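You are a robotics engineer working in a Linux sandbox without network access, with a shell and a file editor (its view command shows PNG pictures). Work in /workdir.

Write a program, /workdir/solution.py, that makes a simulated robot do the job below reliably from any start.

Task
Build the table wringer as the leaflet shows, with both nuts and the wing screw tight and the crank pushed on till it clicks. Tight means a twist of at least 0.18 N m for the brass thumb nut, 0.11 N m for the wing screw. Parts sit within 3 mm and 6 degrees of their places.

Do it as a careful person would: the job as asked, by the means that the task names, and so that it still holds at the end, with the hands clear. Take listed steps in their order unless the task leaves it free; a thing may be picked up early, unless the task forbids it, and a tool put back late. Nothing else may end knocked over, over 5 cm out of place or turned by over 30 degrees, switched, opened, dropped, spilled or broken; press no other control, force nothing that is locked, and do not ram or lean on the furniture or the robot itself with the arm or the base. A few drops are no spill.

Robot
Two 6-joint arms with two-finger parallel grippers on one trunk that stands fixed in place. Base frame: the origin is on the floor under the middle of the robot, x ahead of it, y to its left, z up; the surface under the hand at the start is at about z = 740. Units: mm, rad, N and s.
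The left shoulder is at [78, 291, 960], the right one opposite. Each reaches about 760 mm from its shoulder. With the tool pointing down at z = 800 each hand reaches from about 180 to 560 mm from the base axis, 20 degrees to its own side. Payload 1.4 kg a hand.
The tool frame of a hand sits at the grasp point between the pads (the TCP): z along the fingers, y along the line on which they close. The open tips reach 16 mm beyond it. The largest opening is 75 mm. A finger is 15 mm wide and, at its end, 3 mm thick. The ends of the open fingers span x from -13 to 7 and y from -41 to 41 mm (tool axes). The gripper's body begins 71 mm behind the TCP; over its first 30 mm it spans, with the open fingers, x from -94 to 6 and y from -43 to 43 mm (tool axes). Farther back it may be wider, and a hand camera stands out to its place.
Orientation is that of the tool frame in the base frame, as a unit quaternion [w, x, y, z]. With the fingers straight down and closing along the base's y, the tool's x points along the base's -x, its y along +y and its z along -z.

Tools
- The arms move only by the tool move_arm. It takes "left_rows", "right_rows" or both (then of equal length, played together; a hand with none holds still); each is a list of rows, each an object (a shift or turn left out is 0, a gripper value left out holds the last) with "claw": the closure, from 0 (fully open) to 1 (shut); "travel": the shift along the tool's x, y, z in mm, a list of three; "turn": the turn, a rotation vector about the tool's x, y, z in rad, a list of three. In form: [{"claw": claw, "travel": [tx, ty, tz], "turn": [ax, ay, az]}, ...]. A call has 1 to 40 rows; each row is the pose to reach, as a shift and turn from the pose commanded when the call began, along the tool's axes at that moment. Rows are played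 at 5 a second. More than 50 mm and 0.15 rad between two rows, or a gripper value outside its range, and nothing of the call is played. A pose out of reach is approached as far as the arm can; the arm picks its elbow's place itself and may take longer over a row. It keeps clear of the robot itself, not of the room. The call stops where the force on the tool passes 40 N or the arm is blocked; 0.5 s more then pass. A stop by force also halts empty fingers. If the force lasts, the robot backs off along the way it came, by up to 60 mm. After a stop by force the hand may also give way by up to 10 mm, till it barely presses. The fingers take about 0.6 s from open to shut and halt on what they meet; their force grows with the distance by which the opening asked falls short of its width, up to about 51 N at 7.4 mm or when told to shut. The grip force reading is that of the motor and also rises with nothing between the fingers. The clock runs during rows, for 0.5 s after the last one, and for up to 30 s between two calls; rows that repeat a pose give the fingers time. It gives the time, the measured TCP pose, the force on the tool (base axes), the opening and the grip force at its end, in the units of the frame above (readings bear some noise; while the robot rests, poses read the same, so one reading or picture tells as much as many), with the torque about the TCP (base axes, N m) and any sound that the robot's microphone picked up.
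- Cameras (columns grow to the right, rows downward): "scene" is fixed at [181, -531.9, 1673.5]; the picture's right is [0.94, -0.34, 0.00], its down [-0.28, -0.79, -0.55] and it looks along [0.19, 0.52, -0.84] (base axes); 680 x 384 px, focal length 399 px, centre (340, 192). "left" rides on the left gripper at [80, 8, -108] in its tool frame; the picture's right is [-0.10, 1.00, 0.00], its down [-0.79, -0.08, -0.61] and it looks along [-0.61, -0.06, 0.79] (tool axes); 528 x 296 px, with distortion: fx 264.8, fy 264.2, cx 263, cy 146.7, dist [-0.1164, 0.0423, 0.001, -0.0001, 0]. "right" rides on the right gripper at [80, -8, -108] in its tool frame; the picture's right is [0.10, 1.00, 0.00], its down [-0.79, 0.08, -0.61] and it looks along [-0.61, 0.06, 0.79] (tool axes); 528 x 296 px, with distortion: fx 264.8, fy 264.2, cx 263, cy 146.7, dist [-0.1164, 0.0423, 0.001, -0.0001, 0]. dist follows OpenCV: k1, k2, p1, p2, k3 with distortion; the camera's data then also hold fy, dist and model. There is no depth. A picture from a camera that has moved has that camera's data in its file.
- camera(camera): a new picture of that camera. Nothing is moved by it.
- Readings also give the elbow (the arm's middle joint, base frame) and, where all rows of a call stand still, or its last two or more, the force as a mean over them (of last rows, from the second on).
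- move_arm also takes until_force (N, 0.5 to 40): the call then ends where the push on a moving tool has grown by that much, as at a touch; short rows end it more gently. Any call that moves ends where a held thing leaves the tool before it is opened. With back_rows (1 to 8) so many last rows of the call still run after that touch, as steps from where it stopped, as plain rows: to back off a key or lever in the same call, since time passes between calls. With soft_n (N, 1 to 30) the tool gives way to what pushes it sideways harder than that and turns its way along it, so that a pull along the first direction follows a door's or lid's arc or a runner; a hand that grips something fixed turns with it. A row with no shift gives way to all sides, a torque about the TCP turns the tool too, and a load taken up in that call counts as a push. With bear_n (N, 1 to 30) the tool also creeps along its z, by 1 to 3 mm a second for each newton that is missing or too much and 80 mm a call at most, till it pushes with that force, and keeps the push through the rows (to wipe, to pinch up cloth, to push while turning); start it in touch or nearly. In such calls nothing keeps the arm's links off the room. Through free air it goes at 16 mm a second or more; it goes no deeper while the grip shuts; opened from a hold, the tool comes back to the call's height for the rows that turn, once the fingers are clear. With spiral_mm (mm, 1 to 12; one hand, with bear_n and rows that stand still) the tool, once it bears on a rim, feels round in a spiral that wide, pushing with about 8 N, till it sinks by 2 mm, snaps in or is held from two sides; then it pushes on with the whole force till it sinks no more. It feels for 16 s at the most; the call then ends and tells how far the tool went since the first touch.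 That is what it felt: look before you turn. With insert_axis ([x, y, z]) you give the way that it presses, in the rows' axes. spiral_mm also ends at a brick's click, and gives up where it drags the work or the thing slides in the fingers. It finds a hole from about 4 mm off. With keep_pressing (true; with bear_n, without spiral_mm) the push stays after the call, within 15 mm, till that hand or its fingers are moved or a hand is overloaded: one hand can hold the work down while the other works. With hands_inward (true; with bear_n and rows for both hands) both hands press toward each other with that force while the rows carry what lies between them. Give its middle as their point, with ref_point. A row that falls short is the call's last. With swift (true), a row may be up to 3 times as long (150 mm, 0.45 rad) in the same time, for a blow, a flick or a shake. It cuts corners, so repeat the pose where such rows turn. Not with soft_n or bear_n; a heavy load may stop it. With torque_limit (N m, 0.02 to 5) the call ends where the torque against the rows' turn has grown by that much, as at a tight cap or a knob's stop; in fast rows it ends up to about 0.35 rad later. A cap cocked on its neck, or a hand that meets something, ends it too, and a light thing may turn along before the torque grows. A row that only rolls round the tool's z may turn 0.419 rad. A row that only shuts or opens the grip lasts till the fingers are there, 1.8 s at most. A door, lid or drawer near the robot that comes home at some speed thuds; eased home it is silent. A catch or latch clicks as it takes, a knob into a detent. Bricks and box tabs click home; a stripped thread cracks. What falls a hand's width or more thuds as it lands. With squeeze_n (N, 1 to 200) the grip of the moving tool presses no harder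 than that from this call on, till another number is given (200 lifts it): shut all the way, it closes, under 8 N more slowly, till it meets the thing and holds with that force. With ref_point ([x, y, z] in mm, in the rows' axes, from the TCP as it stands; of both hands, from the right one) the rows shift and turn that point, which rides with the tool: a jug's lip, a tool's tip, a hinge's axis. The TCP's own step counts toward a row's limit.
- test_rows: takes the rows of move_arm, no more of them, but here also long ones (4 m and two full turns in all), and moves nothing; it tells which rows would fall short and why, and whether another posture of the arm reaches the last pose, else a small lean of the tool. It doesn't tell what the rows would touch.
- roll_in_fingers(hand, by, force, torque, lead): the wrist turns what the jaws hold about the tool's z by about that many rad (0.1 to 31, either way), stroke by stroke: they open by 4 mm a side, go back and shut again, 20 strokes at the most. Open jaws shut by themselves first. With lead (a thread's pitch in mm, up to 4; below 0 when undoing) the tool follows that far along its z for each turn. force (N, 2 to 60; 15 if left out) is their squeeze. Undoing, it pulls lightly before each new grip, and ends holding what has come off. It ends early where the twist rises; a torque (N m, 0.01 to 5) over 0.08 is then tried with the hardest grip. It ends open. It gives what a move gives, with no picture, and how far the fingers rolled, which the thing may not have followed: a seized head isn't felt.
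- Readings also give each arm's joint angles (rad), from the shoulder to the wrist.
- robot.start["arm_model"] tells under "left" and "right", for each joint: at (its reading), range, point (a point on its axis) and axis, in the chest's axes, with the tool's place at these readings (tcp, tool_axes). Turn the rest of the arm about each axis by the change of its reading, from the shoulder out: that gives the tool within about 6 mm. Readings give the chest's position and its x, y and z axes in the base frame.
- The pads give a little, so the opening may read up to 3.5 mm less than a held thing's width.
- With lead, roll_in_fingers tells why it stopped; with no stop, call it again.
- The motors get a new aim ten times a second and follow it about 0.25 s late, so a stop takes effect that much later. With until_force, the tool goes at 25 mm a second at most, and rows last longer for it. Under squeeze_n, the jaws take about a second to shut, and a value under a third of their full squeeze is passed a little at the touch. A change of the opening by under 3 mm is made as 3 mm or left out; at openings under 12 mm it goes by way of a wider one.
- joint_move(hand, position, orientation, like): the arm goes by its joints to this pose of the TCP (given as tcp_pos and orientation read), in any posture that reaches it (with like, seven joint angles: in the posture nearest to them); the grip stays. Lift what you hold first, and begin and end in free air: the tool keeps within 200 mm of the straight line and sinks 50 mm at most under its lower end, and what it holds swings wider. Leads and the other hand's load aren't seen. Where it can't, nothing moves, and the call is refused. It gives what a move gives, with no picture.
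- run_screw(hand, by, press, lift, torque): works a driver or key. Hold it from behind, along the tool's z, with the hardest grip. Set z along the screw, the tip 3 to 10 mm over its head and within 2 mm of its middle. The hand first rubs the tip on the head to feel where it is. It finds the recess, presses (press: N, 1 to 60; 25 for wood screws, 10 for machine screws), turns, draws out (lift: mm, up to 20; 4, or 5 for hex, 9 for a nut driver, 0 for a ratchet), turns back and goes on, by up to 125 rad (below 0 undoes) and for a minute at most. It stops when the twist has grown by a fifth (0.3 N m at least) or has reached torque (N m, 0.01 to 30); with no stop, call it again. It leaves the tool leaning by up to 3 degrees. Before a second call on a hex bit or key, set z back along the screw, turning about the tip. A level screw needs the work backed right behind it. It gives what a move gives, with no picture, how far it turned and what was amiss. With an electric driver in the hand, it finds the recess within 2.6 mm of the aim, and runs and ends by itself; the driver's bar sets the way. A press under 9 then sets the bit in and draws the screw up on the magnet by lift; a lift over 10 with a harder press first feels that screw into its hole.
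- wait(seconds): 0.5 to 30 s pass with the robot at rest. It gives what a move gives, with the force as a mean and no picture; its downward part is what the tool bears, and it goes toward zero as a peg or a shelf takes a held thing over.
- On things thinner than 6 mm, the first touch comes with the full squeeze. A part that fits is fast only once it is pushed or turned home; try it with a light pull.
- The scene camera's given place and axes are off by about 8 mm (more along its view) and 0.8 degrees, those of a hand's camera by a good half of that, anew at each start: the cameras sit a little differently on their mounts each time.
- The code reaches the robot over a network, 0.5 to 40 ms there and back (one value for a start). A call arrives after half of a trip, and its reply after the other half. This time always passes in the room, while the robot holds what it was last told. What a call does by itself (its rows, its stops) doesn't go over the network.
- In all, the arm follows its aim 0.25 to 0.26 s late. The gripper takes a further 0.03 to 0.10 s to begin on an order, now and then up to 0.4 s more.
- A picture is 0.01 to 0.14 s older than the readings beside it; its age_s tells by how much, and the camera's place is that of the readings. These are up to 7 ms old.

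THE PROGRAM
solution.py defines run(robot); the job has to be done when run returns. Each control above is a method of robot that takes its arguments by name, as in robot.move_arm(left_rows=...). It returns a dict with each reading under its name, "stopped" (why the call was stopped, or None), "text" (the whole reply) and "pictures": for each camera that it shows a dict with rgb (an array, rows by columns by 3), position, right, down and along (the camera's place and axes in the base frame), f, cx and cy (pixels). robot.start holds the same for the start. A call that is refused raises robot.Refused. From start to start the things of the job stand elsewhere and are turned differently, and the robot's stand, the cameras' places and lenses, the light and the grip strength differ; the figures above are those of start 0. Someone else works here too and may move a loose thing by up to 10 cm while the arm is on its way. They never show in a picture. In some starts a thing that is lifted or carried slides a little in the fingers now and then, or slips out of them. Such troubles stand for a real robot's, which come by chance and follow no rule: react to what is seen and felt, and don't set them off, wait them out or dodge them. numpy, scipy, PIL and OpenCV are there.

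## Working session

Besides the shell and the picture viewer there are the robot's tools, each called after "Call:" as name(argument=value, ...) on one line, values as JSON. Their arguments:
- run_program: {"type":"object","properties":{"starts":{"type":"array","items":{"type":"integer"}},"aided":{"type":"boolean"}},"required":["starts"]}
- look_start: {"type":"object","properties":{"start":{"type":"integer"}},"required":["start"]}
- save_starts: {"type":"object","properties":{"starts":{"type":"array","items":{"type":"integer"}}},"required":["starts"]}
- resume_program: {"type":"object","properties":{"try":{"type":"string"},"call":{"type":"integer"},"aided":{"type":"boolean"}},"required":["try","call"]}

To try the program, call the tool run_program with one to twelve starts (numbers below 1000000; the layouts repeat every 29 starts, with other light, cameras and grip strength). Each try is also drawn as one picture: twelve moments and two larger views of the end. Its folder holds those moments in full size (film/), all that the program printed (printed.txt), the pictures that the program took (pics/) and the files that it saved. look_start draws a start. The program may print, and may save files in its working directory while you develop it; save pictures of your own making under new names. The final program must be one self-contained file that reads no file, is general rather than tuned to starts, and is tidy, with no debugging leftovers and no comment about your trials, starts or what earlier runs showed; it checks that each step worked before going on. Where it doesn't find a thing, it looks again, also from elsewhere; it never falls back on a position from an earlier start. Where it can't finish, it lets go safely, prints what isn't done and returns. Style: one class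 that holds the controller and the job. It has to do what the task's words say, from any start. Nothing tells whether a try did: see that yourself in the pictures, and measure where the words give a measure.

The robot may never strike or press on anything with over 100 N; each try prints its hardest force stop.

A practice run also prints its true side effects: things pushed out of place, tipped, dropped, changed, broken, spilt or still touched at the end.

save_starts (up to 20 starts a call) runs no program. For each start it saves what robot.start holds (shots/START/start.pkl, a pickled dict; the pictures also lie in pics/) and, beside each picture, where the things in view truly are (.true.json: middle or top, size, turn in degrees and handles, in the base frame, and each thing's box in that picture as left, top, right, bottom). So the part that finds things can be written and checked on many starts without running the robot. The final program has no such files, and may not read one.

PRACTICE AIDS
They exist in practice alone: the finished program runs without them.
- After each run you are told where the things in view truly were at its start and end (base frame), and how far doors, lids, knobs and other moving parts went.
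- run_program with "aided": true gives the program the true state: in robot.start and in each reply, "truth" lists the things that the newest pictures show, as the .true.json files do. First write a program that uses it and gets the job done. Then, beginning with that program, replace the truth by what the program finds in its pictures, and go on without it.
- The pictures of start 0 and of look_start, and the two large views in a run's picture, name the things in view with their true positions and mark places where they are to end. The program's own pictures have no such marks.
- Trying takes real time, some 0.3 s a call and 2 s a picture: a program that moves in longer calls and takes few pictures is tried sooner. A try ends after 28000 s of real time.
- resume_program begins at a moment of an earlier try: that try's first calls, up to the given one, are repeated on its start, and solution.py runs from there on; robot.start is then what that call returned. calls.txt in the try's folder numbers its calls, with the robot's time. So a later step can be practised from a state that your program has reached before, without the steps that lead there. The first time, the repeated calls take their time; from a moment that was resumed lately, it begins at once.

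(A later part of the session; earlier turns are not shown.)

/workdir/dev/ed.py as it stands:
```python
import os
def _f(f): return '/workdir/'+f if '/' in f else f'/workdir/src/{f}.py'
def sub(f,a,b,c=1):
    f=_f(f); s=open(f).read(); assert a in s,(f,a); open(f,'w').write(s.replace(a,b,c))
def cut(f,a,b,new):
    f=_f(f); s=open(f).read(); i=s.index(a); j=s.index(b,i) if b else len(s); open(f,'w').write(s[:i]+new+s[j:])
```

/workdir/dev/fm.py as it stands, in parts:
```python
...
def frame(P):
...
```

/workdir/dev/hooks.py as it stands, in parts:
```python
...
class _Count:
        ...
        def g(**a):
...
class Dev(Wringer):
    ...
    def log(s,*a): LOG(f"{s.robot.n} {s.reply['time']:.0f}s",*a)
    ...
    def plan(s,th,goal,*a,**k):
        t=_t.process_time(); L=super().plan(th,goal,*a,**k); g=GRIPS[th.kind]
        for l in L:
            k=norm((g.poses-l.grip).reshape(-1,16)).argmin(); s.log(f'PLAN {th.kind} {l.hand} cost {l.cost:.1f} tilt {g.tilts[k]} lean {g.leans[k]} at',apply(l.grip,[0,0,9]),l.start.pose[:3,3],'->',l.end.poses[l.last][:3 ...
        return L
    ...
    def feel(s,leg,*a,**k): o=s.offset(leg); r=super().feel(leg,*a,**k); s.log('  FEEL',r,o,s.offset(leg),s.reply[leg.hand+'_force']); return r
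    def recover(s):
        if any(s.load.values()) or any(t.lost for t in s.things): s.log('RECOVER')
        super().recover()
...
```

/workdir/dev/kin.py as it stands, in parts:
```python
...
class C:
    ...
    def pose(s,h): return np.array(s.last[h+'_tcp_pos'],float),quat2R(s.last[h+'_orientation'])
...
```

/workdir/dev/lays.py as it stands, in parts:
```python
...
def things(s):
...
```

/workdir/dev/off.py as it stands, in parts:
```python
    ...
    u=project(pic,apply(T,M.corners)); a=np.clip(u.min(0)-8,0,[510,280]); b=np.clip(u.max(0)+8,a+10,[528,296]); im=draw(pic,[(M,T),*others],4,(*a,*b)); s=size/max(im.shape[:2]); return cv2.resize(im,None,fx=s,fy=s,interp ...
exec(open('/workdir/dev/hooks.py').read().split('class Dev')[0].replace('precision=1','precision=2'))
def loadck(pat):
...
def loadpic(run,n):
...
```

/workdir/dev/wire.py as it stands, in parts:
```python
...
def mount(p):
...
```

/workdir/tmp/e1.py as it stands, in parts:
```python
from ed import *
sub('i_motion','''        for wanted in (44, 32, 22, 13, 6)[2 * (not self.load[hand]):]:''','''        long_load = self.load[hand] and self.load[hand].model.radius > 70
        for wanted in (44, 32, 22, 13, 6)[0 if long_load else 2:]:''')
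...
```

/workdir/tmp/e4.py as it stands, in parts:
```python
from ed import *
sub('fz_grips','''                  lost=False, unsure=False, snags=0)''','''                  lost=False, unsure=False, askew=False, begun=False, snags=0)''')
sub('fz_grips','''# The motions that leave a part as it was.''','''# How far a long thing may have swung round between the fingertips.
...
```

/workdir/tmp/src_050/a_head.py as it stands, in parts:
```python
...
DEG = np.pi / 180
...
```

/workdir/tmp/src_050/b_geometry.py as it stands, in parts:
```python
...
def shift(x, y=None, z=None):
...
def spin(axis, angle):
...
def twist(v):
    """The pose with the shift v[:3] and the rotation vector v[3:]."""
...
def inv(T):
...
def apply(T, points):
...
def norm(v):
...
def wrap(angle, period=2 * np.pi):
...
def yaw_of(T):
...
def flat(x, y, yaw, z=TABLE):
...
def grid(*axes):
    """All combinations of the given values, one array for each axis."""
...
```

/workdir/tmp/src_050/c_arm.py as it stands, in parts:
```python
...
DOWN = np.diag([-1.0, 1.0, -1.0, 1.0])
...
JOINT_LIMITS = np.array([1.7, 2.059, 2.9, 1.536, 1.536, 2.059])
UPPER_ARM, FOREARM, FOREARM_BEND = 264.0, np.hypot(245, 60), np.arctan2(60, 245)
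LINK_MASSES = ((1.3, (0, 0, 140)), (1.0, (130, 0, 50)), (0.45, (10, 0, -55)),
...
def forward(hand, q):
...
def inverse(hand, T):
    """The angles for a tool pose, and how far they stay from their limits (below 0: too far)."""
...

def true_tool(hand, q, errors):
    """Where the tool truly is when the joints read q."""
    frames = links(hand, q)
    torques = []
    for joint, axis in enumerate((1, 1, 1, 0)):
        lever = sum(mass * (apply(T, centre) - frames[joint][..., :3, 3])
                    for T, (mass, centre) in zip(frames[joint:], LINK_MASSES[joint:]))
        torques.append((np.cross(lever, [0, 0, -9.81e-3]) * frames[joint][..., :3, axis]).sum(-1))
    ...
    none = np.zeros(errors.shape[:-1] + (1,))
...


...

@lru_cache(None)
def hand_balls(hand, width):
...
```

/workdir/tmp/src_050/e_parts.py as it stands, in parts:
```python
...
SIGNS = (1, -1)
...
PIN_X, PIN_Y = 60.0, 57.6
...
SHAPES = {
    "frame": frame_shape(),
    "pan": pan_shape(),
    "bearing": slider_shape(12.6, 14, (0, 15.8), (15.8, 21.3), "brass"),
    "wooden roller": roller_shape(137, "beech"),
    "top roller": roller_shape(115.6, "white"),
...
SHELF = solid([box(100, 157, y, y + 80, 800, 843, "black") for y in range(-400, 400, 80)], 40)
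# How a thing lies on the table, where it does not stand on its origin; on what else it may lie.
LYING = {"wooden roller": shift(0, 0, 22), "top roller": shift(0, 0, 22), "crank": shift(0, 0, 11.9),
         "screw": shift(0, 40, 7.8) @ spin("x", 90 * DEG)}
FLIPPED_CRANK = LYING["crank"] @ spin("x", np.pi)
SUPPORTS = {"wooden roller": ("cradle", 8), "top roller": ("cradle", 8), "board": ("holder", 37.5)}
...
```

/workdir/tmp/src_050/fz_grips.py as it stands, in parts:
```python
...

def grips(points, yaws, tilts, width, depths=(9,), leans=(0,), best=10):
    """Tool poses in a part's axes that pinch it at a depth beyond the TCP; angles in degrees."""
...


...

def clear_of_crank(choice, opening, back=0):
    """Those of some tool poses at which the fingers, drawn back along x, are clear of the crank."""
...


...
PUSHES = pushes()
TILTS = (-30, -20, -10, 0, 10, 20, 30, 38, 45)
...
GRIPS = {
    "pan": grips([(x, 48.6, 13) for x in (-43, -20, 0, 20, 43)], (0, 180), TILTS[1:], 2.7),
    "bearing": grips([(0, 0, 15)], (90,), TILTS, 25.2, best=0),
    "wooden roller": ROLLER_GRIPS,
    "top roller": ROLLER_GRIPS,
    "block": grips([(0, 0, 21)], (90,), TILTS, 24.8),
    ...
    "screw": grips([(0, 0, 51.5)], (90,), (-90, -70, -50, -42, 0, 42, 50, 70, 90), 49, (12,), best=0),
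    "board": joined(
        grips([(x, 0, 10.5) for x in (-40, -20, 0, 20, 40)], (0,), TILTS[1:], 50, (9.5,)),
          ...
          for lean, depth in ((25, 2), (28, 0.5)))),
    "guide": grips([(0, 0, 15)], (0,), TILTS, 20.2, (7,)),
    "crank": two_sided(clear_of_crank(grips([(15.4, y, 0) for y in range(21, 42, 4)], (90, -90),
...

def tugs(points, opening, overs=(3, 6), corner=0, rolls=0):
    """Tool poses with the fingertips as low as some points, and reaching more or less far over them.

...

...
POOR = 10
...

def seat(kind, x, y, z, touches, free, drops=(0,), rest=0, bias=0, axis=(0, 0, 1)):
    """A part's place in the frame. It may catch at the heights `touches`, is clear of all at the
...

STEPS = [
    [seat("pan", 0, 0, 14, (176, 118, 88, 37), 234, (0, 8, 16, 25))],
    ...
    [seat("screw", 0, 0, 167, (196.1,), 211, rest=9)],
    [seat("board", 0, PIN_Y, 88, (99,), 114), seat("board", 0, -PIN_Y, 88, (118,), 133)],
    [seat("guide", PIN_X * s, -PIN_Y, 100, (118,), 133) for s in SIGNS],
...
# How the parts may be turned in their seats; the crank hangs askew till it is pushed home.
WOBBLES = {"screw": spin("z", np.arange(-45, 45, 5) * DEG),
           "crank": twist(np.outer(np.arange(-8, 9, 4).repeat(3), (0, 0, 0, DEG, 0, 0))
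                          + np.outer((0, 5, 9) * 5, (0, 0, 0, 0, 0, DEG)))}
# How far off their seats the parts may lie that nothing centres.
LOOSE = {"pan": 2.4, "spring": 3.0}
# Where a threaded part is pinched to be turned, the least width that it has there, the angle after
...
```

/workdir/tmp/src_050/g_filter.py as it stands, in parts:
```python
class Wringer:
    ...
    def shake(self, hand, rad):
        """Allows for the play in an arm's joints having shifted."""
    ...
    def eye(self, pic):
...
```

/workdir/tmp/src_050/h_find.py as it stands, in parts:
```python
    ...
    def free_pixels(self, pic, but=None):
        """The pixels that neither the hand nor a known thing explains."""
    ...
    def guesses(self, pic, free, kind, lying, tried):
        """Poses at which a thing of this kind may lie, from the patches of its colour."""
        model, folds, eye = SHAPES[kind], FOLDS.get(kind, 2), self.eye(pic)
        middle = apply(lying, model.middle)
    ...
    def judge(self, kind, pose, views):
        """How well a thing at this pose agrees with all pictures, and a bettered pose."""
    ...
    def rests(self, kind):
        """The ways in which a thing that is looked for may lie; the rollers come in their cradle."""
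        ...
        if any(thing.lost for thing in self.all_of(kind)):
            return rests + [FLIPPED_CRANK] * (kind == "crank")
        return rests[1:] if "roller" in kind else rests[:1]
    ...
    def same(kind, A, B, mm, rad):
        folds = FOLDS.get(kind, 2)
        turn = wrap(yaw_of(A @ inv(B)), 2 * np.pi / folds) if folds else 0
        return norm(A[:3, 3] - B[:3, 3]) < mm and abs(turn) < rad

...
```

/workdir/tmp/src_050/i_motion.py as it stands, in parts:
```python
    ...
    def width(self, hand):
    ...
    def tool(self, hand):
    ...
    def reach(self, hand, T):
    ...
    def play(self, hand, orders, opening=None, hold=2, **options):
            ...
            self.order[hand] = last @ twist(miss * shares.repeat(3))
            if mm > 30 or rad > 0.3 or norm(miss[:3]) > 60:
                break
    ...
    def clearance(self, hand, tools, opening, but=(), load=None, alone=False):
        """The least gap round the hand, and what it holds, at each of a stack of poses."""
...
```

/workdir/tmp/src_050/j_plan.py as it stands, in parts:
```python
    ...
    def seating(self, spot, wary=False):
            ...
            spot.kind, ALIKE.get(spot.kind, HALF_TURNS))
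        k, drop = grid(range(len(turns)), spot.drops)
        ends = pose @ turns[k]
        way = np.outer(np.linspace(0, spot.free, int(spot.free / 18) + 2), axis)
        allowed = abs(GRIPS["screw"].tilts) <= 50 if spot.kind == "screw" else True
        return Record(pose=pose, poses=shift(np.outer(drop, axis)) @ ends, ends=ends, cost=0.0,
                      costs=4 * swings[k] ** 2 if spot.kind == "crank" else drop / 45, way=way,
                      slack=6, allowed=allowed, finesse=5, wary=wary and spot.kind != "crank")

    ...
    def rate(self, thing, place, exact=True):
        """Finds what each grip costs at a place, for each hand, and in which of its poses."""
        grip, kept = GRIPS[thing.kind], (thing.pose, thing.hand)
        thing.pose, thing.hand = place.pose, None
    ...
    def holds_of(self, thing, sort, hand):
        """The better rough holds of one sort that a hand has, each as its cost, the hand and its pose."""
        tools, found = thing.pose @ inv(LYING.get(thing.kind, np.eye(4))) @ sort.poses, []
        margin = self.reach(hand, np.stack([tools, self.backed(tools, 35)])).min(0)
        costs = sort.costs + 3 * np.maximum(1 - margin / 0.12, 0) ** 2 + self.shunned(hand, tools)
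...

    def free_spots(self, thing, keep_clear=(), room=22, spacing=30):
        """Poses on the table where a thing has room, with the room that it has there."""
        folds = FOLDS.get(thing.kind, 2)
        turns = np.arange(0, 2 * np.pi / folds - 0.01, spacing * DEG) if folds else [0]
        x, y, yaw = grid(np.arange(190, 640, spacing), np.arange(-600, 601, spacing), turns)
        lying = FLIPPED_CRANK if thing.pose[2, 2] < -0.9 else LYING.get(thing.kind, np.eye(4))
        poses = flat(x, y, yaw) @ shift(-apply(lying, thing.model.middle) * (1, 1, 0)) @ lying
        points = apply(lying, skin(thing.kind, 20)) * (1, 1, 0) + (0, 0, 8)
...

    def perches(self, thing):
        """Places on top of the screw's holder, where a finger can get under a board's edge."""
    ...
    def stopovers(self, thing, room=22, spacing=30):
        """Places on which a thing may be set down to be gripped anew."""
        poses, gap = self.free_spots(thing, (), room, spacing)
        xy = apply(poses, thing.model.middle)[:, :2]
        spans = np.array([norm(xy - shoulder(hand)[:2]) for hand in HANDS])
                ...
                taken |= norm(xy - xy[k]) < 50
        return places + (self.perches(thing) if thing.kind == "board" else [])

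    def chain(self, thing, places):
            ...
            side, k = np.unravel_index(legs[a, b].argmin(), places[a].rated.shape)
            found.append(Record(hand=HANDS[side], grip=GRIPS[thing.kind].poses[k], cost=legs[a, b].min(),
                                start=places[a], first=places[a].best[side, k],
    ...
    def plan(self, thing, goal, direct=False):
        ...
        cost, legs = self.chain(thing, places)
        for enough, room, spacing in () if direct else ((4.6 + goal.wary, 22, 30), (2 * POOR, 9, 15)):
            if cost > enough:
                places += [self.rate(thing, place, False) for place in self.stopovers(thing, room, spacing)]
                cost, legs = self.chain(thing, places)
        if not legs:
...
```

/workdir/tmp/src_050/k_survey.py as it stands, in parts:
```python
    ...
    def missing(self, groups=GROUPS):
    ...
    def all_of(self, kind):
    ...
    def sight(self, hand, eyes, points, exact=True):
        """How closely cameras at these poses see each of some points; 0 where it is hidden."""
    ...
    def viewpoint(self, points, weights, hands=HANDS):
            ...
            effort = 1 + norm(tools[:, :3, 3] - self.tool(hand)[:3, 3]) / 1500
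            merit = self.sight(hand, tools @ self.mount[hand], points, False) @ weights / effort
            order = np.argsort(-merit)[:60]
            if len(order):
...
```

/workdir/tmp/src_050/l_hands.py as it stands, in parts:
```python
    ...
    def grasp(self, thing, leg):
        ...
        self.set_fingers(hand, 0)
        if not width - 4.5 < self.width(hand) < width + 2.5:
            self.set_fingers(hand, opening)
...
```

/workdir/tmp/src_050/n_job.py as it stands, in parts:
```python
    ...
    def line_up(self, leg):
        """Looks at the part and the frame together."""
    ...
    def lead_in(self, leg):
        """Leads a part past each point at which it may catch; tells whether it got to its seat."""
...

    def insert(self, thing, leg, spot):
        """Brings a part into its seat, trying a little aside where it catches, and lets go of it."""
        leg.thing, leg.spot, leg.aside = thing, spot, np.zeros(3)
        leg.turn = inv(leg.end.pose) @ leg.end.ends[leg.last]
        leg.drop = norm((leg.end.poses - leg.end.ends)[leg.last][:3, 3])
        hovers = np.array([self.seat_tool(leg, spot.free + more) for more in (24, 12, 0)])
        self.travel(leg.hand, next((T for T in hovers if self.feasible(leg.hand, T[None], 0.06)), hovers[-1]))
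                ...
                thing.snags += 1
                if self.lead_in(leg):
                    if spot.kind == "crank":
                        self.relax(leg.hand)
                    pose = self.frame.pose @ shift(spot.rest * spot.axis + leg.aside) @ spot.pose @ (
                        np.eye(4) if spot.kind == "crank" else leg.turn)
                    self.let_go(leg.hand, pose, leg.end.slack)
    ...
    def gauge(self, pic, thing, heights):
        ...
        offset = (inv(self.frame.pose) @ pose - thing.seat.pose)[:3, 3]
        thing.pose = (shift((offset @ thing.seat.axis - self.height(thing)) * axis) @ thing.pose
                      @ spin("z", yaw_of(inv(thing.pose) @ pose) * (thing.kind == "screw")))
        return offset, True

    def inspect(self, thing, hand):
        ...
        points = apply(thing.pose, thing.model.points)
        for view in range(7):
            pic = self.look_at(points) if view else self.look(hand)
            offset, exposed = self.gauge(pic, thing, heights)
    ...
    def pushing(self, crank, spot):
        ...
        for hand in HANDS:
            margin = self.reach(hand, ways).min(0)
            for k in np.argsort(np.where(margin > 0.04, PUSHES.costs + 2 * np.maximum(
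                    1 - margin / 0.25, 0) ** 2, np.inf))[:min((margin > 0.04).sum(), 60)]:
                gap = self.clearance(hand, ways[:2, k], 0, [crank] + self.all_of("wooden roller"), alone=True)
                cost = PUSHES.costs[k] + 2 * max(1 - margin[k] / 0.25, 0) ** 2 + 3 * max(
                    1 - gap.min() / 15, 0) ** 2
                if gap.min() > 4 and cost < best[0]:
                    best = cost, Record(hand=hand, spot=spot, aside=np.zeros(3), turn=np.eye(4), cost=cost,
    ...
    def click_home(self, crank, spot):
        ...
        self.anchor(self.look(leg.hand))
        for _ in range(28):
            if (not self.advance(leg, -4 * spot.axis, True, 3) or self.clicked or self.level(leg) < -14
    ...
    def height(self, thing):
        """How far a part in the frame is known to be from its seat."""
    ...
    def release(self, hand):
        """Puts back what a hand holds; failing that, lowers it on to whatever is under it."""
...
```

```bash
cd /workdir; cat src/g_filter.py; sed -n '1,/def viewpoint/p' src/k_survey.py
```

```text
class Wringer:
    """The controller of both arms, and the job."""

    def __init__(self, robot):
        self.robot, self.reply = robot, robot.start
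        count = len(ARM_SPREAD)
        self.cov = np.diag(np.tile(ARM_SPREAD ** 2, 2))
        self.arm_slot = {"left": slice(0, count), "right": slice(count, 2 * count)}
        self.errors = {hand: ARM_USUAL.copy() for hand in HANDS}
        self.seen_at = {hand: np.zeros(6) for hand in HANDS}
        self.order = {hand: self.reading(hand) for hand in HANDS}
        self.opening = dict.fromkeys(HANDS, OPEN)
        self.load, self.mishaps = dict.fromkeys(HANDS), {hand: [] for hand in HANDS}
        self.mount, self.given, self.lens = {}, {}, {}
        self.things, self.frame, self.table, self.clicked = [], None, None, False
        self.bearable, self.station = POOR, None
        self.jolted, self.knocks, self.shaken = set(), [], False
        self.random = np.random.default_rng(0)

    # -- what is known: the errors of the arms and the places of the things --------------------

    def add_thing(self, kind, pose, spread=(8.0, 0.1)):
        thing = thing_at(kind, pose)
        thing.slot = len(self.cov)
        self.cov = np.pad(self.cov, (0, 3))
        self.things.append(thing)
        self.doubt(thing, *spread)
        return thing

    def doubt(self, thing, mm, rad):
        """Keeps the thing's pose as a guess that is only this good."""
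        slot = slice(thing.slot, thing.slot + 3)
        self.cov[slot] = self.cov[:, slot] = 0
        self.cov[slot, slot] = np.diag([mm ** 2, mm ** 2, rad ** 2])

    def follows(self, things):
        """How the filter's state changes when these things shift and turn with the frame."""
        G = np.zeros((len(self.cov), 3))
        for thing in things:
            x, y = (thing.pose - self.frame.pose)[:2, 3]
            G[thing.slot:thing.slot + 3] = (1, 0, -y), (0, 1, x), (0, 0, 1)
        return G

    def loosen(self, thing, mm, rad):
        """Allows for a thing having moved a little; the frame takes its parts along."""
        if thing is self.frame:
            G = self.follows([t for t in self.things if t.seat or t is thing])
        else:
            G = np.eye(len(self.cov))[:, thing.slot:thing.slot + 3]
        self.cov += G * np.square((mm, mm, rad)) @ G.T

    def attach(self, thing, spot, pose):
        """From now on a part's place is known as well as the frame's, but for its play."""
        thing.seat, thing.pose = spot, pose
        self.doubt(thing, 0, 0)
        A = np.eye(len(self.cov))
        A[:, self.frame.slot:self.frame.slot + 3] += self.follows([thing])
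        self.cov = A @ self.cov @ A.T
        self.loosen(thing, 0.8, 0.8 / thing.model.radius)

    def forget_local(self, hand, q):
        """The local part of an arm's error holds only near the posture where it was seen."""
        keep = np.exp(-norm(q - self.seen_at[hand]) / 0.5)
        self.seen_at[hand] = q
        rows = np.arange(len(self.cov))[self.arm_slot[hand]][LOCAL]
        self.errors[hand][LOCAL] *= keep
        self.cov[rows] *= keep
        self.cov[:, rows] *= keep
        self.cov[rows, rows] += (1 - keep ** 2) * ARM_SPREAD[LOCAL] ** 2

    def shake(self, hand, rad):
        """Allows for the play in an arm's joints having shifted."""
        rows = np.arange(len(self.cov))[self.arm_slot[hand]][LOCAL]
        self.cov[rows, rows] += (rad * np.array([0.4, 0.4, 0.4, 1, 1, 1])) ** 2

    def eye(self, pic):
        return true_tool(pic.hand, pic.q, self.errors[pic.hand]) @ self.mount[pic.hand]

    def expect(self, pic, thing):
        """The thing's pose in the camera's axes, and its derivative by the filter's state."""
        self.forget_local(pic.hand, pic.q)
        nudges = 1e-3 * ARM_SPREAD
        errors = self.errors[pic.hand] + np.r_[[0 * nudges], np.diag(nudges)]
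        T = inv(true_tool(pic.hand, pic.q, errors) @ self.mount[pic.hand]) @ thing.pose
        H = np.zeros((6, len(self.cov)))
        H[:, self.arm_slot[pic.hand]] = untwist(inv(T[0]) @ T[1:]).T / nudges
        H[:3, thing.slot:thing.slot + 2] = thing.pose[:2, :3].T
        H[3:, thing.slot + 2] = thing.pose[2, :3]
        return T[0], H

    def occluders(self, pic, thing):
        back = inv(self.eye(pic))
        others = [(o.model, back @ o.pose) for o in self.things
                  if o is not thing and not o.hand and not o.lost]
        load = self.load[pic.hand]
        if inv(back)[0, 3] < SHELF.high[0]:
            others.append((SHELF, back))
        if load and load is not thing:
            others.append((load.model, inv(self.mount[pic.hand]) @ load.held))
        return others

    def measure(self, pic, thing, start=None, least=0.55):
        """Fits a resting thing in a picture; a good fit goes into the filter."""
        expected, H = self.expect(pic, thing)
        sight = inv(expected)[:3, 3] - thing.model.middle
        floor = np.diag([0.12 ** 2] * 3 + [(0.08 * DEG) ** 2] * 3) + thing.model.slack
        floor[:3, :3] += np.outer(sight, sight) * 0.003 ** 2
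        spread = H @ self.cov @ H.T + floor
        blur = np.sqrt(np.trace(spread[:3, :3]) + np.trace(spread[3:, 3:]) * thing.model.radius ** 2 / 3)
        reach = np.clip(1.5 * blur * pic.focal[0] / norm(sight), 3, 10 if start is None else 6)
        reaches = [r for r in (reach, 0.55 * reach) if r > 2.5] + [2.5]
        fit = fit_edges(pic, thing.model, expected, spread, self.occluders(pic, thing), start, reaches)
        miss = untwist(inv(expected) @ fit.T)
        fit.surprise = miss @ np.linalg.solve(spread, miss)
        fit.good = fit.share >= least and fit.count >= 12 and fit.surprise < 60
        if fit.good:
            damp = np.linalg.inv(2 * np.eye(6) + fit.info @ floor)
            info, pull = damp @ fit.info, damp @ (fit.info + np.linalg.inv(spread)) @ miss
            gain = self.cov @ H.T @ np.linalg.inv(np.eye(6) + info @ (spread - floor))
            self.cov -= gain @ info @ H @ self.cov
            self.cov = (self.cov + self.cov.T) / 2
            self.correct(gain @ pull)
        return fit

    def correct(self, change):
        for hand in HANDS:
            self.errors[hand] += change[self.arm_slot[hand]]
        for thing in self.things:
            dx, dy, turn = change[thing.slot:thing.slot + 3]
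            thing.pose = shift(dx, dy, 0) @ about(thing.pose[:3, 3], spin("z", turn)) @ thing.pose

    # -- looking round --------------------------------------------------------------------------

    def learn_cameras(self):
        """Finds how each camera sits on its hand, from pictures of the fingers."""
        rows = {}
        for hand in HANDS:
            goal = pointing(hand, *VIEWS[0])
            steps = untwist(inv(self.order[hand]) @ between(self.order[hand], goal, 12))
            rows[hand + "_rows"] = [{"travel": v[:3].tolist(), "turn": v[3:].tolist()} for v in steps]
            self.order[hand] = goal
        self.call("move_arm", **rows)
        shots = {hand: [] for hand in HANDS}
        for opening in (50, 25, 5):
            rows = [{"claw": 1 - opening / OPEN}] * 2
            self.call("move_arm", left_rows=rows, right_rows=rows)
            for hand in HANDS:
                pic = picture(self.robot.camera(camera=hand)["pictures"][hand])
                shots[hand].append((pic, self.width(hand), inv(self.reading(hand)) @ pic.given))
                self.opening[hand] = opening
        for hand in HANDS:
            given = np.array([shot[2] for shot in shots[hand]])
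            self.given[hand] = given[0] @ twist(np.median(untwist(inv(given[0]) @ given), 0))
            self.mount[hand] = fit_mount(hand, [shot[:2] for shot in shots[hand]])[0]
            self.lens[hand] = shots[hand][0][0]

    def survey(self):
        """Finds the frame and all the other things."""
        pics = []
        for aside in (0, -45):
            for hand in HANDS:
                for x, y, *rest in VIEWS:
                    self.go(hand, pointing(hand, x, y + aside, *rest))
                    pics.append(self.look(hand))
                self.go(hand, PARKED[hand])
            if self.find_frame(pics):
                break
        else:
            raise Setback("the frame is not to be seen")
        self.find_leaflet(pics)
        self.collect(pics)
        self.comb(np.exp(-((CELLS[:, 1] - self.frame.pose[1, 3] + 100) / 520) ** 4), pics, 14)
        self.table = np.array([self.table_edge(pics, side * DEG) for side in (90, 180, 270)])

    def table_edge(self, pics, side):
        """The first straight step in colour beyond the things on one side, as a plane."""
        corners = np.concatenate([apply(t.pose, t.model.corners) for t in self.things])
        turns = spin("z", side + np.arange(-4, 5) * DEG)
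        local = apply(inv(turns), corners[corners[:, 0] < 650])
        out = local[..., 0].max(1)[:, None] + np.arange(-16, 320, 4)
        lengthwise = np.linspace(local[4, :, 1].min(), local[4, :, 1].max(), 16)
        points = np.stack(np.broadcast_arrays(out[..., None], lengthwise, TABLE), -1)
        steps = []
        for pic in pics:
            seen = apply(inv(self.eye(pic)) @ turns[:, None], points)
            tone = np.log(sample(pic.rgb, project(pic, seen)) + 8)
            tone[~in_view(pic, seen)] = np.nan
            steps.append(tone[:, 4:] - tone[:, :-4])
        steps = np.ma.masked_invalid(np.concatenate(steps, 2))
        size = np.ma.median(abs(steps).max(-1), 2).filled(0) * (steps.count(2)[..., 0] > 8)
        first = np.argmax(size.max(0) > 0.22)
        size = (size * (size > 0.22))[:, first:first + 14]
        k, far = np.unravel_index(size.argmax(), size.shape)
        return np.r_[turns[k, :2, 0], 12 - out[k, first + far + 2]]

    def frame_guesses(self, pics):
        """The places at which the frame may stand, the best first, each with its picture."""
        found = []
        for pic in pics:
            for pose in self.guesses(pic, self.free_pixels(pic), "frame", np.eye(4), []):
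                fit = fit_edges(pic, SHAPES["frame"], inv(self.eye(pic)) @ pose,
                                np.diag([225] * 3 + [0.0025, 0.0025, 0.01]), reaches=(8, 5, 3, 2.5))
                found.append(((fit.share - 0.7) * fit.count, pose, pic))
        return sorted((f for f in found if f[0] > 0), key=lambda f: -f[0])

    def find_frame(self, pics):
        """Takes in the frame; tells whether the pictures show it."""
        found = self.frame_guesses(pics)
        if not found:
            return False
        self.frame = self.add_thing("frame", found[0][1], (25, 0.12))
        left = list({id(pic): pic for pic in [f[2] for f in found] + pics}.values())
        for rounds in range(2):
            left = [pic for pic in left if not self.locate(pic, self.frame, 0.65).good]
            self.face(self.frame, pics)
        return True

    def find_leaflet(self, pics):
        """The leaflet leans behind the things, facing the robot; its white face gives it away."""
        x, y = grid(np.arange(540, 900, 10), np.arange(-450, 560, 14))
        up, across = grid(np.r_[-0.12, -0.05, 0.03:1:0.13, 1.08], np.r_[-250, -224, -200:201:40, 224, 250])
        signs = np.where((abs(up - 0.5) < 0.5) & (abs(across) < 211), 1, -1)
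        poses, votes = flat(x, y, 0), 0
        for pic in pics:
            white = self.free_pixels(pic) * ((pic.odds["paper"] > 0.3) - np.float32(0.25))
            seen = apply(inv(self.eye(pic)) @ poses, np.c_[150 * up, across, 5 + 260 * up])
            votes += (sample(white, project(pic, seen)) * in_view(pic, seen)) @ signs
        leaflet = self.add_thing("leaflet", poses[votes.argmax()], (10, 0.05))
        for pic in pics:
            self.measure(pic, leaflet, least=0.6)

    def face(self, thing, pics):
        """Turns a thing end for end if the pictures agree better with that."""
        poses, votes = thing.pose @ HALF_TURNS, np.zeros(2)
        for pic, k in product(pics, (0, 1)):
            fit = fit_edges(pic, thing.model, inv(self.eye(pic)) @ poses[k],
                            np.diag([1] * 3 + [1e-4] * 3), self.occluders(pic, thing), reaches=(2.5,))
            if fit.count:
                telling = abs(distance(thing.model, apply(HALF_TURNS[1], fit.edges.points))) > 2
                votes[k] += (fit.edges.found - 0.5) @ (fit.edges.weights * telling)
        thing.pose, thing.unsure = poses[votes.argmax()], np.ptp(votes) < 12

    def tell_ends(self, roller):
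        """Takes more pictures till it is plain at which end of a roller its long shaft is."""
        ends, pics = apply(roller.pose, [(126, 0, 0), (-126, 0, 0)]), []
        while roller.unsure and len(pics) < 4:
            pics.append(self.look_at(ends))
            self.anchor(pics[-1])
            self.locate(pics[-1], roller)
            self.face(roller, pics)
        roller.unsure = False

    def missing(self, groups=GROUPS):
        counts = {kind: count - sum(t.kind == kind and not t.lost for t in self.things)
                  for group in groups for kind, count in group.items()}
        return {kind: count for kind, count in counts.items() if count > 0}

    def collect(self, pics):
        """Takes in those of the missing things that these pictures show."""
        for thorough, group in product((False, True) if len(pics) > 2 else (True,), GROUPS):
            wanted = self.missing([group])
            for kind, pose in self.find(wanted, pics, thorough) if wanted else ():
                known = next((t for t in self.things if t.kind == kind and t.lost), None)
                thing = known or self.add_thing(kind, pose)
                thing.pose, thing.lost, thing.seat = pose, False, None
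                self.doubt(thing, 6, 0.08)
                fits = [self.locate(pic, thing, 0.7).good for pic in pics]
                if known and thing.model.radius > 60 and not any(fits):
                    thing.lost = not self.fit_askew(pics[-1], thing)
                if kind == "wooden roller":
                    self.face(thing, pics)
        rollers = [t for t in self.things if "roller" in t.kind]
        if len(rollers) == 2 and not self.all_of("cradle"):
            x, y, _ = (rollers[0].pose[:3, 3] + rollers[1].pose[:3, 3]) / 2
            cradle = self.add_thing("cradle", flat(x, y, yaw_of(rollers[0].pose)), (4, 0.03))
            for pic in pics:
                self.locate(pic, cradle, 0.6)
            for roller in rollers:
                x, y, z = apply(inv(cradle.pose), roller.pose[:3, 3])
                turn = np.pi * (abs(yaw_of(inv(cradle.pose) @ roller.pose)) > 1.5)
                roller.pose = cradle.pose @ shift(x, 41 * np.sign(y), z) @ spin("z", turn)
                self.doubt(roller, 2, 0.02)

    def all_of(self, kind):
        return [thing for thing in self.things if thing.kind == kind]

    def sight(self, hand, eyes, points, exact=True):
        """How closely cameras at these poses see each of some points; 0 where it is hidden."""
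        lens = self.lens[hand]
        lens.hidden = hand_mask(lens, self.mount[hand], self.opening[hand])
        seen = apply(inv(eyes), points)
        inner = (abs(project(lens, seen) - lens.centre) < lens.centre - 22).all(-1)
        steep = np.clip((eyes[:, 2:3, 3] - points[:, 2]) / norm(seen) / 0.7, 0.2, 1)
        near = (np.minimum(260 / norm(seen), 1.3) * steep) ** 2 * (in_view(lens, seen) & inner)
        screens = [(SHELF, np.eye(4))] + [(thing.model, inv(thing.pose)) for thing in self.things
                                          if not (thing.hand or thing.lost) and thing.model.radius > 60]
        for (eye, row), (model, back) in product(zip(eyes, near), screens) if exact else ():
            if row.any():
                start, shown = apply(back, eye[:3, 3]), np.flatnonzero(row)
                rays = apply(back, points[shown]) - start
                row[shown] *= (1 - cast(model, start, rays)[0]) * norm(rays) < 3
        return near

    def viewpoint(self, points, weights, hands=HANDS):
```

```bash
cd /workdir; cat > tmp/e51.py <<'EOF'
from ed import *
# commanded pose stays in step; stiffer pushes
sub('i_motion','if mm > 30 or rad > 0.3 or norm(miss[:3]) > 60:','if mm > 30 or rad > 0.3:')
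sub('c_arm','''def true_tool(hand, q, errors):''','''def softness(hand, tools, way):
    """Roughly how far (mm) the fingertips give way for each newton that pushes them along a way."""
    q = inverse(hand, tools)[0][..., None, :]
    levers = (apply(forward(hand, q + 1e-3 * np.eye(6)), (0, 0, 16)) - apply(forward(hand, q), (0, 0, 16))) @ way
    return 1e3 * levers ** 2 @ (1 / STIFFNESS)


def true_tool(hand, q, errors):''')
sub('c_arm','''UPPER_ARM, FOREARM,''','''STIFFNESS = np.array([80, 80, 80, 20, 10, 10])
UPPER_ARM, FOREARM,''')
cut('n_job','''            margin = self.reach(hand, ways).min(0)
            for k in np.argsort''','''                if gap.min() > 4 and cost < best[0]:''','''            margin = self.reach(hand, ways).min(0)
            costs = PUSHES.costs + 2 * np.maximum(1 - margin / 0.25, 0) ** 2 + softness(hand, tools, axis) / 2
            for k in np.argsort(np.where(margin > 0.04, costs, np.inf))[:min((margin > 0.04).sum(), 120)]:
                gap = self.clearance(hand, ways[:2, k], 0, [crank] + self.all_of("wooden roller"), alone=True)
                cost = costs[k] + 3 * max(1 - gap.min() / 15, 0) ** 2
''')
sub('n_job','for _ in range(28):','for _ in range(33):')
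# boards: flat grip, slanted entry
cut('fz_grips','''    "board": joined(''','''    "guide": grips(''','''    "board": grips([(x, 0, 10.5) for x in (-30, -15, 0, 15, 30)], (0,), TILTS[1:], 50, (9.5,)),
''')
cut('fz_grips','def grips(','def clear_of_crank','''def grips(points, yaws, tilts, width, depths=(9,), best=10):
    """Tool poses in a part's axes that pinch it at a depth beyond the TCP; angles in degrees."""
    k, yaw, tilt, depth = grid(range(len(points)), yaws, tilts, depths)
    at = np.array(points, float)[k]
    poses = shift(at) @ spin("z", yaw * DEG) @ spin("y", -tilt * DEG) @ DOWN @ shift(0, 0, -depth)
    return Record(poses=poses, width=width, tilts=tilt, costs=(
        np.minimum(((tilt - best) / 45) ** 2, 4) + (at[:, 0] / 50) ** 2 + (depth - depths[0]) / 4))


def joined(*sets):
    return Record(width=sets[0].width, **{key: np.concatenate([vars(one)[key] for one in sets])
                                          for key in ("poses", "tilts", "costs")})


''')
sub('fz_grips','''def tugs(points,''','''def righting(kind, heights, edge=0):
    """More grips, by which a small part that has toppled is turned up a quarter turn at a time."""
    tilts = np.outer(SIGNS, (38, 41, 90, 128, 131)).ravel()
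    sets = [grips([(0, 0, z) for z in heights], (90,), tilts, 0, (12,))]
    if edge:
        sets.append(grips([(s * edge, 0, heights[1]) for s in SIGNS], (0,), tilts, 0, (12,)))
    return joined(GRIPS[kind], *sets)


RIGHTING = {"bearing": righting("bearing", (7, 13), 10.8), "block": righting("block", (11, 18), 10.7),
            "guide": righting("guide", (11, 17))}


def toppled(thing):
    return thing.kind in RIGHTING and thing.pose[2, 2] < 0.7


def grips_for(thing):
    return (RIGHTING if toppled(thing) else GRIPS)[thing.kind]


def tugs(points,''')
cut('fz_grips','def seat(','STEPS = [','''def seat(kind, x, y, z, touches, free, drops=(0,), slants=(0,), rest=0, bias=0, axis=(0, 0, 1)):
    """A part's place in the frame. It may catch at the heights `touches`, is clear of all at the
    height `free`, and may be let go `drops` above its place, `bias` along x from it and rolled
    about x by `slants` (degrees); a thread holds it up by `rest`."""
    level = np.dot((x, y, z), axis)
    return Record(kind=kind, pose=shift(x, y, z) @ spin("x", -90 * DEG * axis[0]), drops=drops,
                  slants=np.multiply(slants, DEG), touches=np.subtract(touches, level), free=free - level,
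                  rest=rest, bias=np.array([bias, 0, 0]), axis=np.array(axis, float))


# The hand has no room right above a board's place, so a board is slanted outward, set on the tips
# of its pins and left to slide down them.
''')
sub('fz_grips','''    [seat("board", 0, PIN_Y, 88, (99,), 114), seat("board", 0, -PIN_Y, 88, (118,), 133)],''','''    [seat("board", 0, s * PIN_Y, 88, (tip,), tip + 18, (tip - 96,), (-19 * s, -22 * s))
     for s, tip in zip(SIGNS, (98.7, 117.7))],''')
sub('j_plan','''        k, drop = grid(range(len(turns)), spot.drops)
        ends = pose @ turns[k]
''','''        k, drop, slant = grid(range(len(turns)), spot.drops, spot.slants)
        poses = shift(np.outer(drop, axis)) @ pose @ spin("x", slant) @ turns[k]
        costs = 4 * swings[k] ** 2 if spot.kind == "crank" else drop / 45 + 15 * abs(slant - spot.slants[0])
''')
sub('j_plan','''        return Record(pose=pose, poses=shift(np.outer(drop, axis)) @ ends, ends=ends, cost=0.0,
                      costs=4 * swings[k] ** 2 if spot.kind == "crank" else drop / 45, way=way,
''','''        return Record(pose=pose, poses=poses, ends=pose @ turns[k], cost=0.0, costs=costs, way=way,
''')
sub('n_job','''        leg.turn = inv(leg.end.pose) @ leg.end.ends[leg.last]
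        leg.drop = norm((leg.end.poses - leg.end.ends)[leg.last][:3, 3])
''','''        release, turn = inv(leg.end.pose) @ (leg.end.poses[leg.last], leg.end.ends[leg.last])
        leg.turn, leg.drop = shift(-release[:3, 3]) @ release, round(norm(release[:3, 3]), 3)
''')
sub('n_job','''np.eye(4) if spot.kind == "crank" else leg.turn)''','''np.eye(4) if spot.kind == "crank" else turn)''')
sub('n_job','''                if self.lead_in(leg):
''','''                if self.lead_in(leg) and (spot.kind != "board" or self.on_pins(leg)):
''')
sub('n_job','''    def insert(self, thing, leg, spot):''','''    def on_pins(self, leg):
        """Looks whether both holes of a board have sunk below the tips of their pins."""
        self.shake(leg.hand, 0.4 * DEG)
        self.line_up(leg)
        board = inv(self.frame.pose @ leg.spot.pose) @ self.tool(leg.hand) @ leg.thing.held
        return apply(board, np.outer(SIGNS, (PIN_X, 0, 0)))[:, 2].max() < leg.spot.touches[0] - 2.5

    def insert(self, thing, leg, spot):''')
# toppled parts
cut('e_parts','FLIPPED_CRANK =','@lru_cache','''SUPPORTS = {"wooden roller": ("cradle", 8), "top roller": ("cradle", 8)}
# Into how many like sectors a turn about the vertical divides; 0 for round things.
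FOLDS = {"frame": 1, "wooden roller": 1, "screw": 1, "crank": 1, "leaflet": 1, "holder": 4,
         "collar": 0, "nut": 0, "guide": 0}


def folds_of(kind, pose):
    return FOLDS.get(kind, 2) if abs(pose[2, 2]) > 0.5 else 1


def tipped(kind, axis, degrees):
    """How a thing lies on the table when it has been turned over."""
    turn = spin(axis, degrees * DEG)
    corners = apply(turn, SHAPES[kind].corners)
    return shift(-np.r_[corners.mean(0)[:2], corners[:, 2].min()]) @ turn


# How else a thing may lie after a fall.
FALLEN = {"crank": [LYING["crank"] @ spin("x", np.pi)], "guide": [tipped("guide", "x", 90)],
          **{kind: [tipped(kind, "x", 90), tipped(kind, "y", 90), tipped(kind, "x", 180)]
             for kind in ("bearing", "block")}}


def lying_of(thing):
    """In which of its ways a thing lies on the table."""
    ways = [LYING.get(thing.kind, np.eye(4))] + FALLEN.get(thing.kind, [])
    return min(ways, key=lambda way: abs(way[2, 2] - thing.pose[2, 2]) + abs(
        abs(way[2, 0]) - abs(thing.pose[2, 0])) * (thing.kind != "guide"))


''')
sub('e_parts','''# How a thing lies on the table, where it does not stand on its origin; on what else it may lie.''','''# How a thing lies on the table, where it does not stand on its origin; on what else it may lie.''')
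sub('h_find','model, folds, eye = SHAPES[kind], FOLDS.get(kind, 2), self.eye(pic)','model, folds, eye = SHAPES[kind], folds_of(kind, lying), self.eye(pic)')
sub('h_find','return rests + [FLIPPED_CRANK] * (kind == "crank")','return rests + FALLEN.get(kind, [])')
sub('h_find','''        folds = FOLDS.get(kind, 2)
        turn = wrap(yaw_of(A @ inv(B)), 2 * np.pi / folds) if folds else 0
        return norm(A[:3, 3] - B[:3, 3]) < mm and abs(turn) < rad''','''        folds = folds_of(kind, A)
        turn = wrap(yaw_of(A @ inv(B)), 2 * np.pi / folds) if folds else 0
        return norm(A[:3, 3] - B[:3, 3]) < mm and abs(turn) + norm((A - B)[2, :3]) < rad''')
sub('j_plan','grip, kept = GRIPS[thing.kind], (thing.pose, thing.hand)','grip, kept = grips_for(thing), (thing.pose, thing.hand)')
sub('j_plan','grip=GRIPS[thing.kind].poses[k]','grip=grips_for(thing).poses[k]')
sub('j_plan','''        tools, found = thing.pose @ inv(LYING.get(thing.kind, np.eye(4))) @ sort.poses, []
''','''        ground = thing.pose @ inv(LYING.get(thing.kind, np.eye(4)))
        if toppled(thing):
            ground = flat(*apply(thing.pose, thing.model.middle)[:2], yaw_of(thing.pose @ inv(lying_of(thing))))
        tools, found = ground @ sort.poses, []
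''')
sub('j_plan','''    def free_spots(self, thing, keep_clear=(), room=22, spacing=30):
        """Poses on the table where a thing has room, with the room that it has there."""
        folds = FOLDS.get(thing.kind, 2)
''','''    def free_spots(self, thing, keep_clear=(), room=22, spacing=30, lying=None):
        """Poses on the table where a thing has room, with the room that it has there."""
        lying = lying_of(thing) if lying is None else lying
        folds = folds_of(thing.kind, lying)
''')
sub('j_plan','''        lying = FLIPPED_CRANK if thing.pose[2, 2] < -0.9 else LYING.get(thing.kind, np.eye(4))
''','')
cut('j_plan','    def perches(','        xy = apply(poses, thing.model.middle)[:, :2]','''    def stopovers(self, thing, room=22, spacing=30, lying=None):
        """Places on which a thing may be set down to be gripped anew."""
        poses, gap = self.free_spots(thing, (), room, spacing, lying)
''')
sub('j_plan','''        return places + (self.perches(thing) if thing.kind == "board" else [])''','''        return places''')
sub('j_plan','''        for enough, room, spacing in () if direct else ((4.6 + goal.wary, 22, 30), (2 * POOR, 9, 15)):
            if cost > enough:
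                places += [self.rate(thing, place, False) for place in self.stopovers(thing, room, spacing)]
''','''        ways, rounds = [lying_of(thing)], [(4.6 + goal.wary, 22, 30), (2 * POOR, 9, 15)]
        if toppled(thing):
            ways, rounds = ways + [np.eye(4)] + FALLEN[thing.kind][:int(thing.pose[2, 2] < -0.7)], rounds[:1]
        for enough, room, spacing in () if direct else rounds:
            if cost > enough:
                places += [self.rate(thing, place, False)
                           for way in ways for place in self.stopovers(thing, room, spacing, way)]
''')
sub('l_hands','< self.width(hand) < width + 2.5:','< self.width(hand) < width + 2.5 + toppled(thing):')
# the spring is measured from where both its ends show
sub('fz_grips','''WOBBLES = {"screw": spin("z", np.arange(-45, 45, 5) * DEG),
''','''WOBBLES = {"screw": spin("z", np.arange(-45, 45, 5) * DEG),
           "spring": twist(np.outer(np.arange(-2, 3), (4.5, 0, 0, 0, 0, 0))
                           + np.outer((-1, -1, 0, 1, 1), (0, 0, 0, 0, 1.4 * DEG, 0))),
''')
sub('fz_grips','"spring": 3.0}','"spring": 2.7}')
sub('k_survey','''            merit = self.sight(hand, tools @ self.mount[hand], points, False) @ weights / effort
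''','''            sights = self.sight(hand, tools @ self.mount[hand], points, False)
            effort /= 1 + sights.all(1)
            merit = sights @ weights / effort
''')
sub('n_job','''        for view in range(7):
            pic''','''        for view in range(thing.kind == "spring", 7):
            pic''')
sub('n_job','''        thing.pose = (shift((offset @ thing.seat.axis - self.height(thing)) * axis) @ thing.pose
                      @ spin("z", yaw_of(inv(thing.pose) @ pose) * (thing.kind == "screw")))
''','''        way = (pose - thing.pose)[:3, 3]
        thing.pose = (shift(way if thing.kind in LOOSE else way @ axis * axis) @ thing.pose
                      @ spin("z", yaw_of(inv(thing.pose) @ pose) * (thing.kind == "screw")))
''')
sub('dev/hooks.py','g=GRIPS[th.kind]\n','g=grips_for(th)\n')
sub('dev/hooks.py',' lean {g.leans[k]} at',' zz {l.start.pose[2,2]:.1f}>{l.end.poses[l.last][2,2]:.2f} at')
sub('dev/hooks.py','    def recover(s):','''    def on_pins(s,leg):
        r=super().on_pins(leg); b=inv(s.frame.pose@leg.spot.pose)@s.tool(leg.hand)@leg.thing.held
        s.log('  PINS',r,apply(b,np.outer(SIGNS,(PIN_X,0,0))).ravel()-np.tile((0,0,leg.spot.touches[0]),2),'zz',round(np.degrees(np.arccos(b[2,2])),1),'F',s.reply[leg.hand+'_force']); return r
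    def recover(s):''')
EOF
PYTHONPATH=dev python3 tmp/e51.py; grep -n "FLIPPED\|leans\|perch\|free_spots(" src/*.py; export OMP_NUM_THREADS=1
cat > tmp/fall.py <<'EOF'
exec(open('/workdir/dev/off.py').read())
run='050_start292'
s=loadck(run+'/ck*crash'); N=sorted(int(f[-8:-4]) for f in glob.glob(f'runs/{run}/ov/*.pkl'))
print(s.missing(),N[-1]); k=0
for n in N:
    pic,st=loadpic(run,n); s.things=st['things']; s.errors=st['errors']; s.frame=s.all_of('frame')[0]
    if not s.missing(): continue
    if n<60: continue
    k+=1
    if k>24: break
    t=time.time(); view=(pic,s.free_pixels(pic)); out=[]
    for j,l in enumerate(s.rests('bearing')):
        for p in s.guesses(*view,'bearing',l,[]):
            m,p=s.judge('bearing',p,[view]); out.append((round(float(m),2),j,apply(p,SHAPES['bearing'].middle)[:2].round().tolist(),round(yaw_of(p@inv(l))/DEG)))
    print(n,round(time.time()-t,1),sorted(out)[::-1][:4])
EOF
python3 tmp/fall.py
```

```text
src/j_plan.py:56:        """A tool pose drawn back upward; where the arm can't keep its attitude, it leans outward."""
src/j_plan.py:201:    def free_spots(self, thing, keep_clear=(), room=22, spacing=30, lying=None):
src/j_plan.py:221:        poses, gap = self.free_spots(thing, (), room, spacing, lying)
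src/k_survey.py:88:        """The leaflet leans behind the things, facing the robot; its white face gives it away."""
src/m_walk.py:35:                        (costs + self.rate(part, place).rated).min() < 9.5 for place in self.perches(part)):
src/m_walk.py:208:            poses, gap = self.free_spots(thing, zones, room, spacing)
{'bearing': 1} 546Traceback (most recent call last):
  File "/workdir/tmp/fall.py", line 6, in <module>
    pic,st=loadpic(run,n); s.things=st['things']; s.errors=st['errors']; s.frame=s.all_of('frame')[0]
                                                                                 ~~~~~~~~~~~~~~~~~^^^
IndexError: list index out of range
```

```bash
cd /workdir; export OMP_NUM_THREADS=1; sed -n 1,60p src/m_walk.py; sed -i 's/s.frame=s.all_of(.frame.)\[0\]/s.frame=(s.all_of("frame")+[None])[0]/' tmp/fall.py; python3 tmp/fall.py
```

```text
    # -- bringing the frame within reach --------------------------------------------------------

    def suits(self, pose):
        """Whether the pan and the rollers, from where they lie, can be brought to a frame at a pose."""
        kept, gaps = (self.things, self.frame), self.gaps_round_frame(pose, WORK_ZONE)
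        staying = [thing for thing, gap in zip(self.things, gaps) if gap > 0 and thing is not self.frame]
        self.frame = thing_at("frame", pose)
        self.things = [self.frame] + staying
        try:
            for (spot,), thing in product((STEPS[0], STEPS[2], STEPS[3]), staying):
                if thing.kind == spot.kind and not (self.movable(thing) and self.pick_cost(thing) > POOR):
                    direct = not self.movable(thing) and self.bearable <= 2 * POOR
                    if max(leg.cost for leg in self.plan(thing, self.seating(spot), direct)) > self.bearable:
                        return False
            return True
        except Setback:
            return False
        finally:
            self.things, self.frame = kept

    def stranded(self, pose):
        """The things that the frame would screen off at a pose; None if it can't be built there."""
        kept, screened = (self.things, self.frame), []
        self.frame = thing_at("frame", pose)
        self.things = [self.frame] + [thing for thing in self.things if thing.kind in FIXTURES]
        try:
            for spot in (spot for step in STEPS for spot in step):
                part = thing_at(spot.kind, pose @ spot.pose)
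                self.things.append(part)
                costs = self.rate(part, self.seating(spot)).rated
                if (costs.min() > 5.5 or (spot.kind in THREADS and not self.turning(part, spot))
                        or (spot.kind == "crank" and not self.pushing(part, spot))):
                    return None
                if spot.kind == "board" and not any(
                        (costs + self.rate(part, place).rated).min() < 9.5 for place in self.perches(part)):
                    return None
                screened += [thing for thing in kept[0] if thing.kind == spot.kind
                             and norm((thing.pose - pose)[:2, 3]) < 330
                             and not self.handy(thing, soon=thing.pose[0, 3] < pose[0, 3])]
        finally:
            self.things, self.frame = kept
        return screened if all(map(self.movable, screened)) and self.suits(pose) else None

    @staticmethod
    def movable(thing):
        """Whether a thing may be set down elsewhere; a roller might roll away."""
        return thing.kind in GRIPS and "roller" not in thing.kind

    def gaps_round_frame(self, poses, zone):
        """How far each of the things lies outside a zone of the frame at each of some poses."""
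        gaps = []
        for thing in self.things:
            points = apply(thing.pose, thing.model.points)
            points = points[points[:, 2] < TABLE + 60]
            if thing is self.frame or thing.lost or not len(points):
                gaps.append(np.full(poses.shape[:-2], FAR))
            else:
                points = points[np.unique((points[:, :2] / 15).round(), True, axis=0)[1]]
                gaps.append(outside(apply(inv(poses), points), zone).min(-1))
        return np.stack(gaps, -1)
{'bearing': 1} 546
112 0.5 [(1.31, 0, [364.0, 360.0], 28), (1.21, 3, [364.0, 360.0], 28), (1.02, 2, [363.0, 359.0], 29), (0.77, 1, [360.0, 356.0], 114)]
115 0.5 [(1.33, 0, [364.0, 358.0], 28), (1.04, 3, [362.0, 361.0], 28), (0.98, 1, [362.0, 361.0], 30), (0.64, 2, [361.0, 360.0], 118)]
128 0.4 [(1.23, 2, [483.0, 445.0], -50), (0.79, 3, [478.0, 444.0], 9), (0.75, 0, [483.0, 445.0], 7), (0.0, 1, [483.0, 446.0], 35)]
130 0.4 [(0.76, 3, [480.0, 443.0], 36), (0.76, 0, [483.0, 445.0], 37), (0.0, 2, [482.0, 448.0], -50), (0.0, 1, [481.0, 447.0], 40)]
132 0.2 []
134 0.4 [(0.7, 0, [486.0, 446.0], 163), (0.69, 3, [472.0, 450.0], 80), (0.0, 2, [483.0, 447.0], -55), (0.0, 1, [483.0, 447.0], 0)]
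136 0.4 [(1.28, 2, [481.0, 445.0], -48), (1.11, 1, [481.0, 445.0], 40), (0.72, 0, [485.0, 447.0], 27), (0.69, 3, [482.0, 445.0], 27)]
138 0.2 []
141 0.2 []
143 0.2 []
146 0.2 []
148 0.3 []
151 0.3 []
153 0.2 []
156 0.2 []
159 0.3 []
162 0.4 []
166 0.2 []
169 0.2 []
171 0.2 []
174 0.2 []
177 0.2 []
180 0.3 []
182 0.2 []
```

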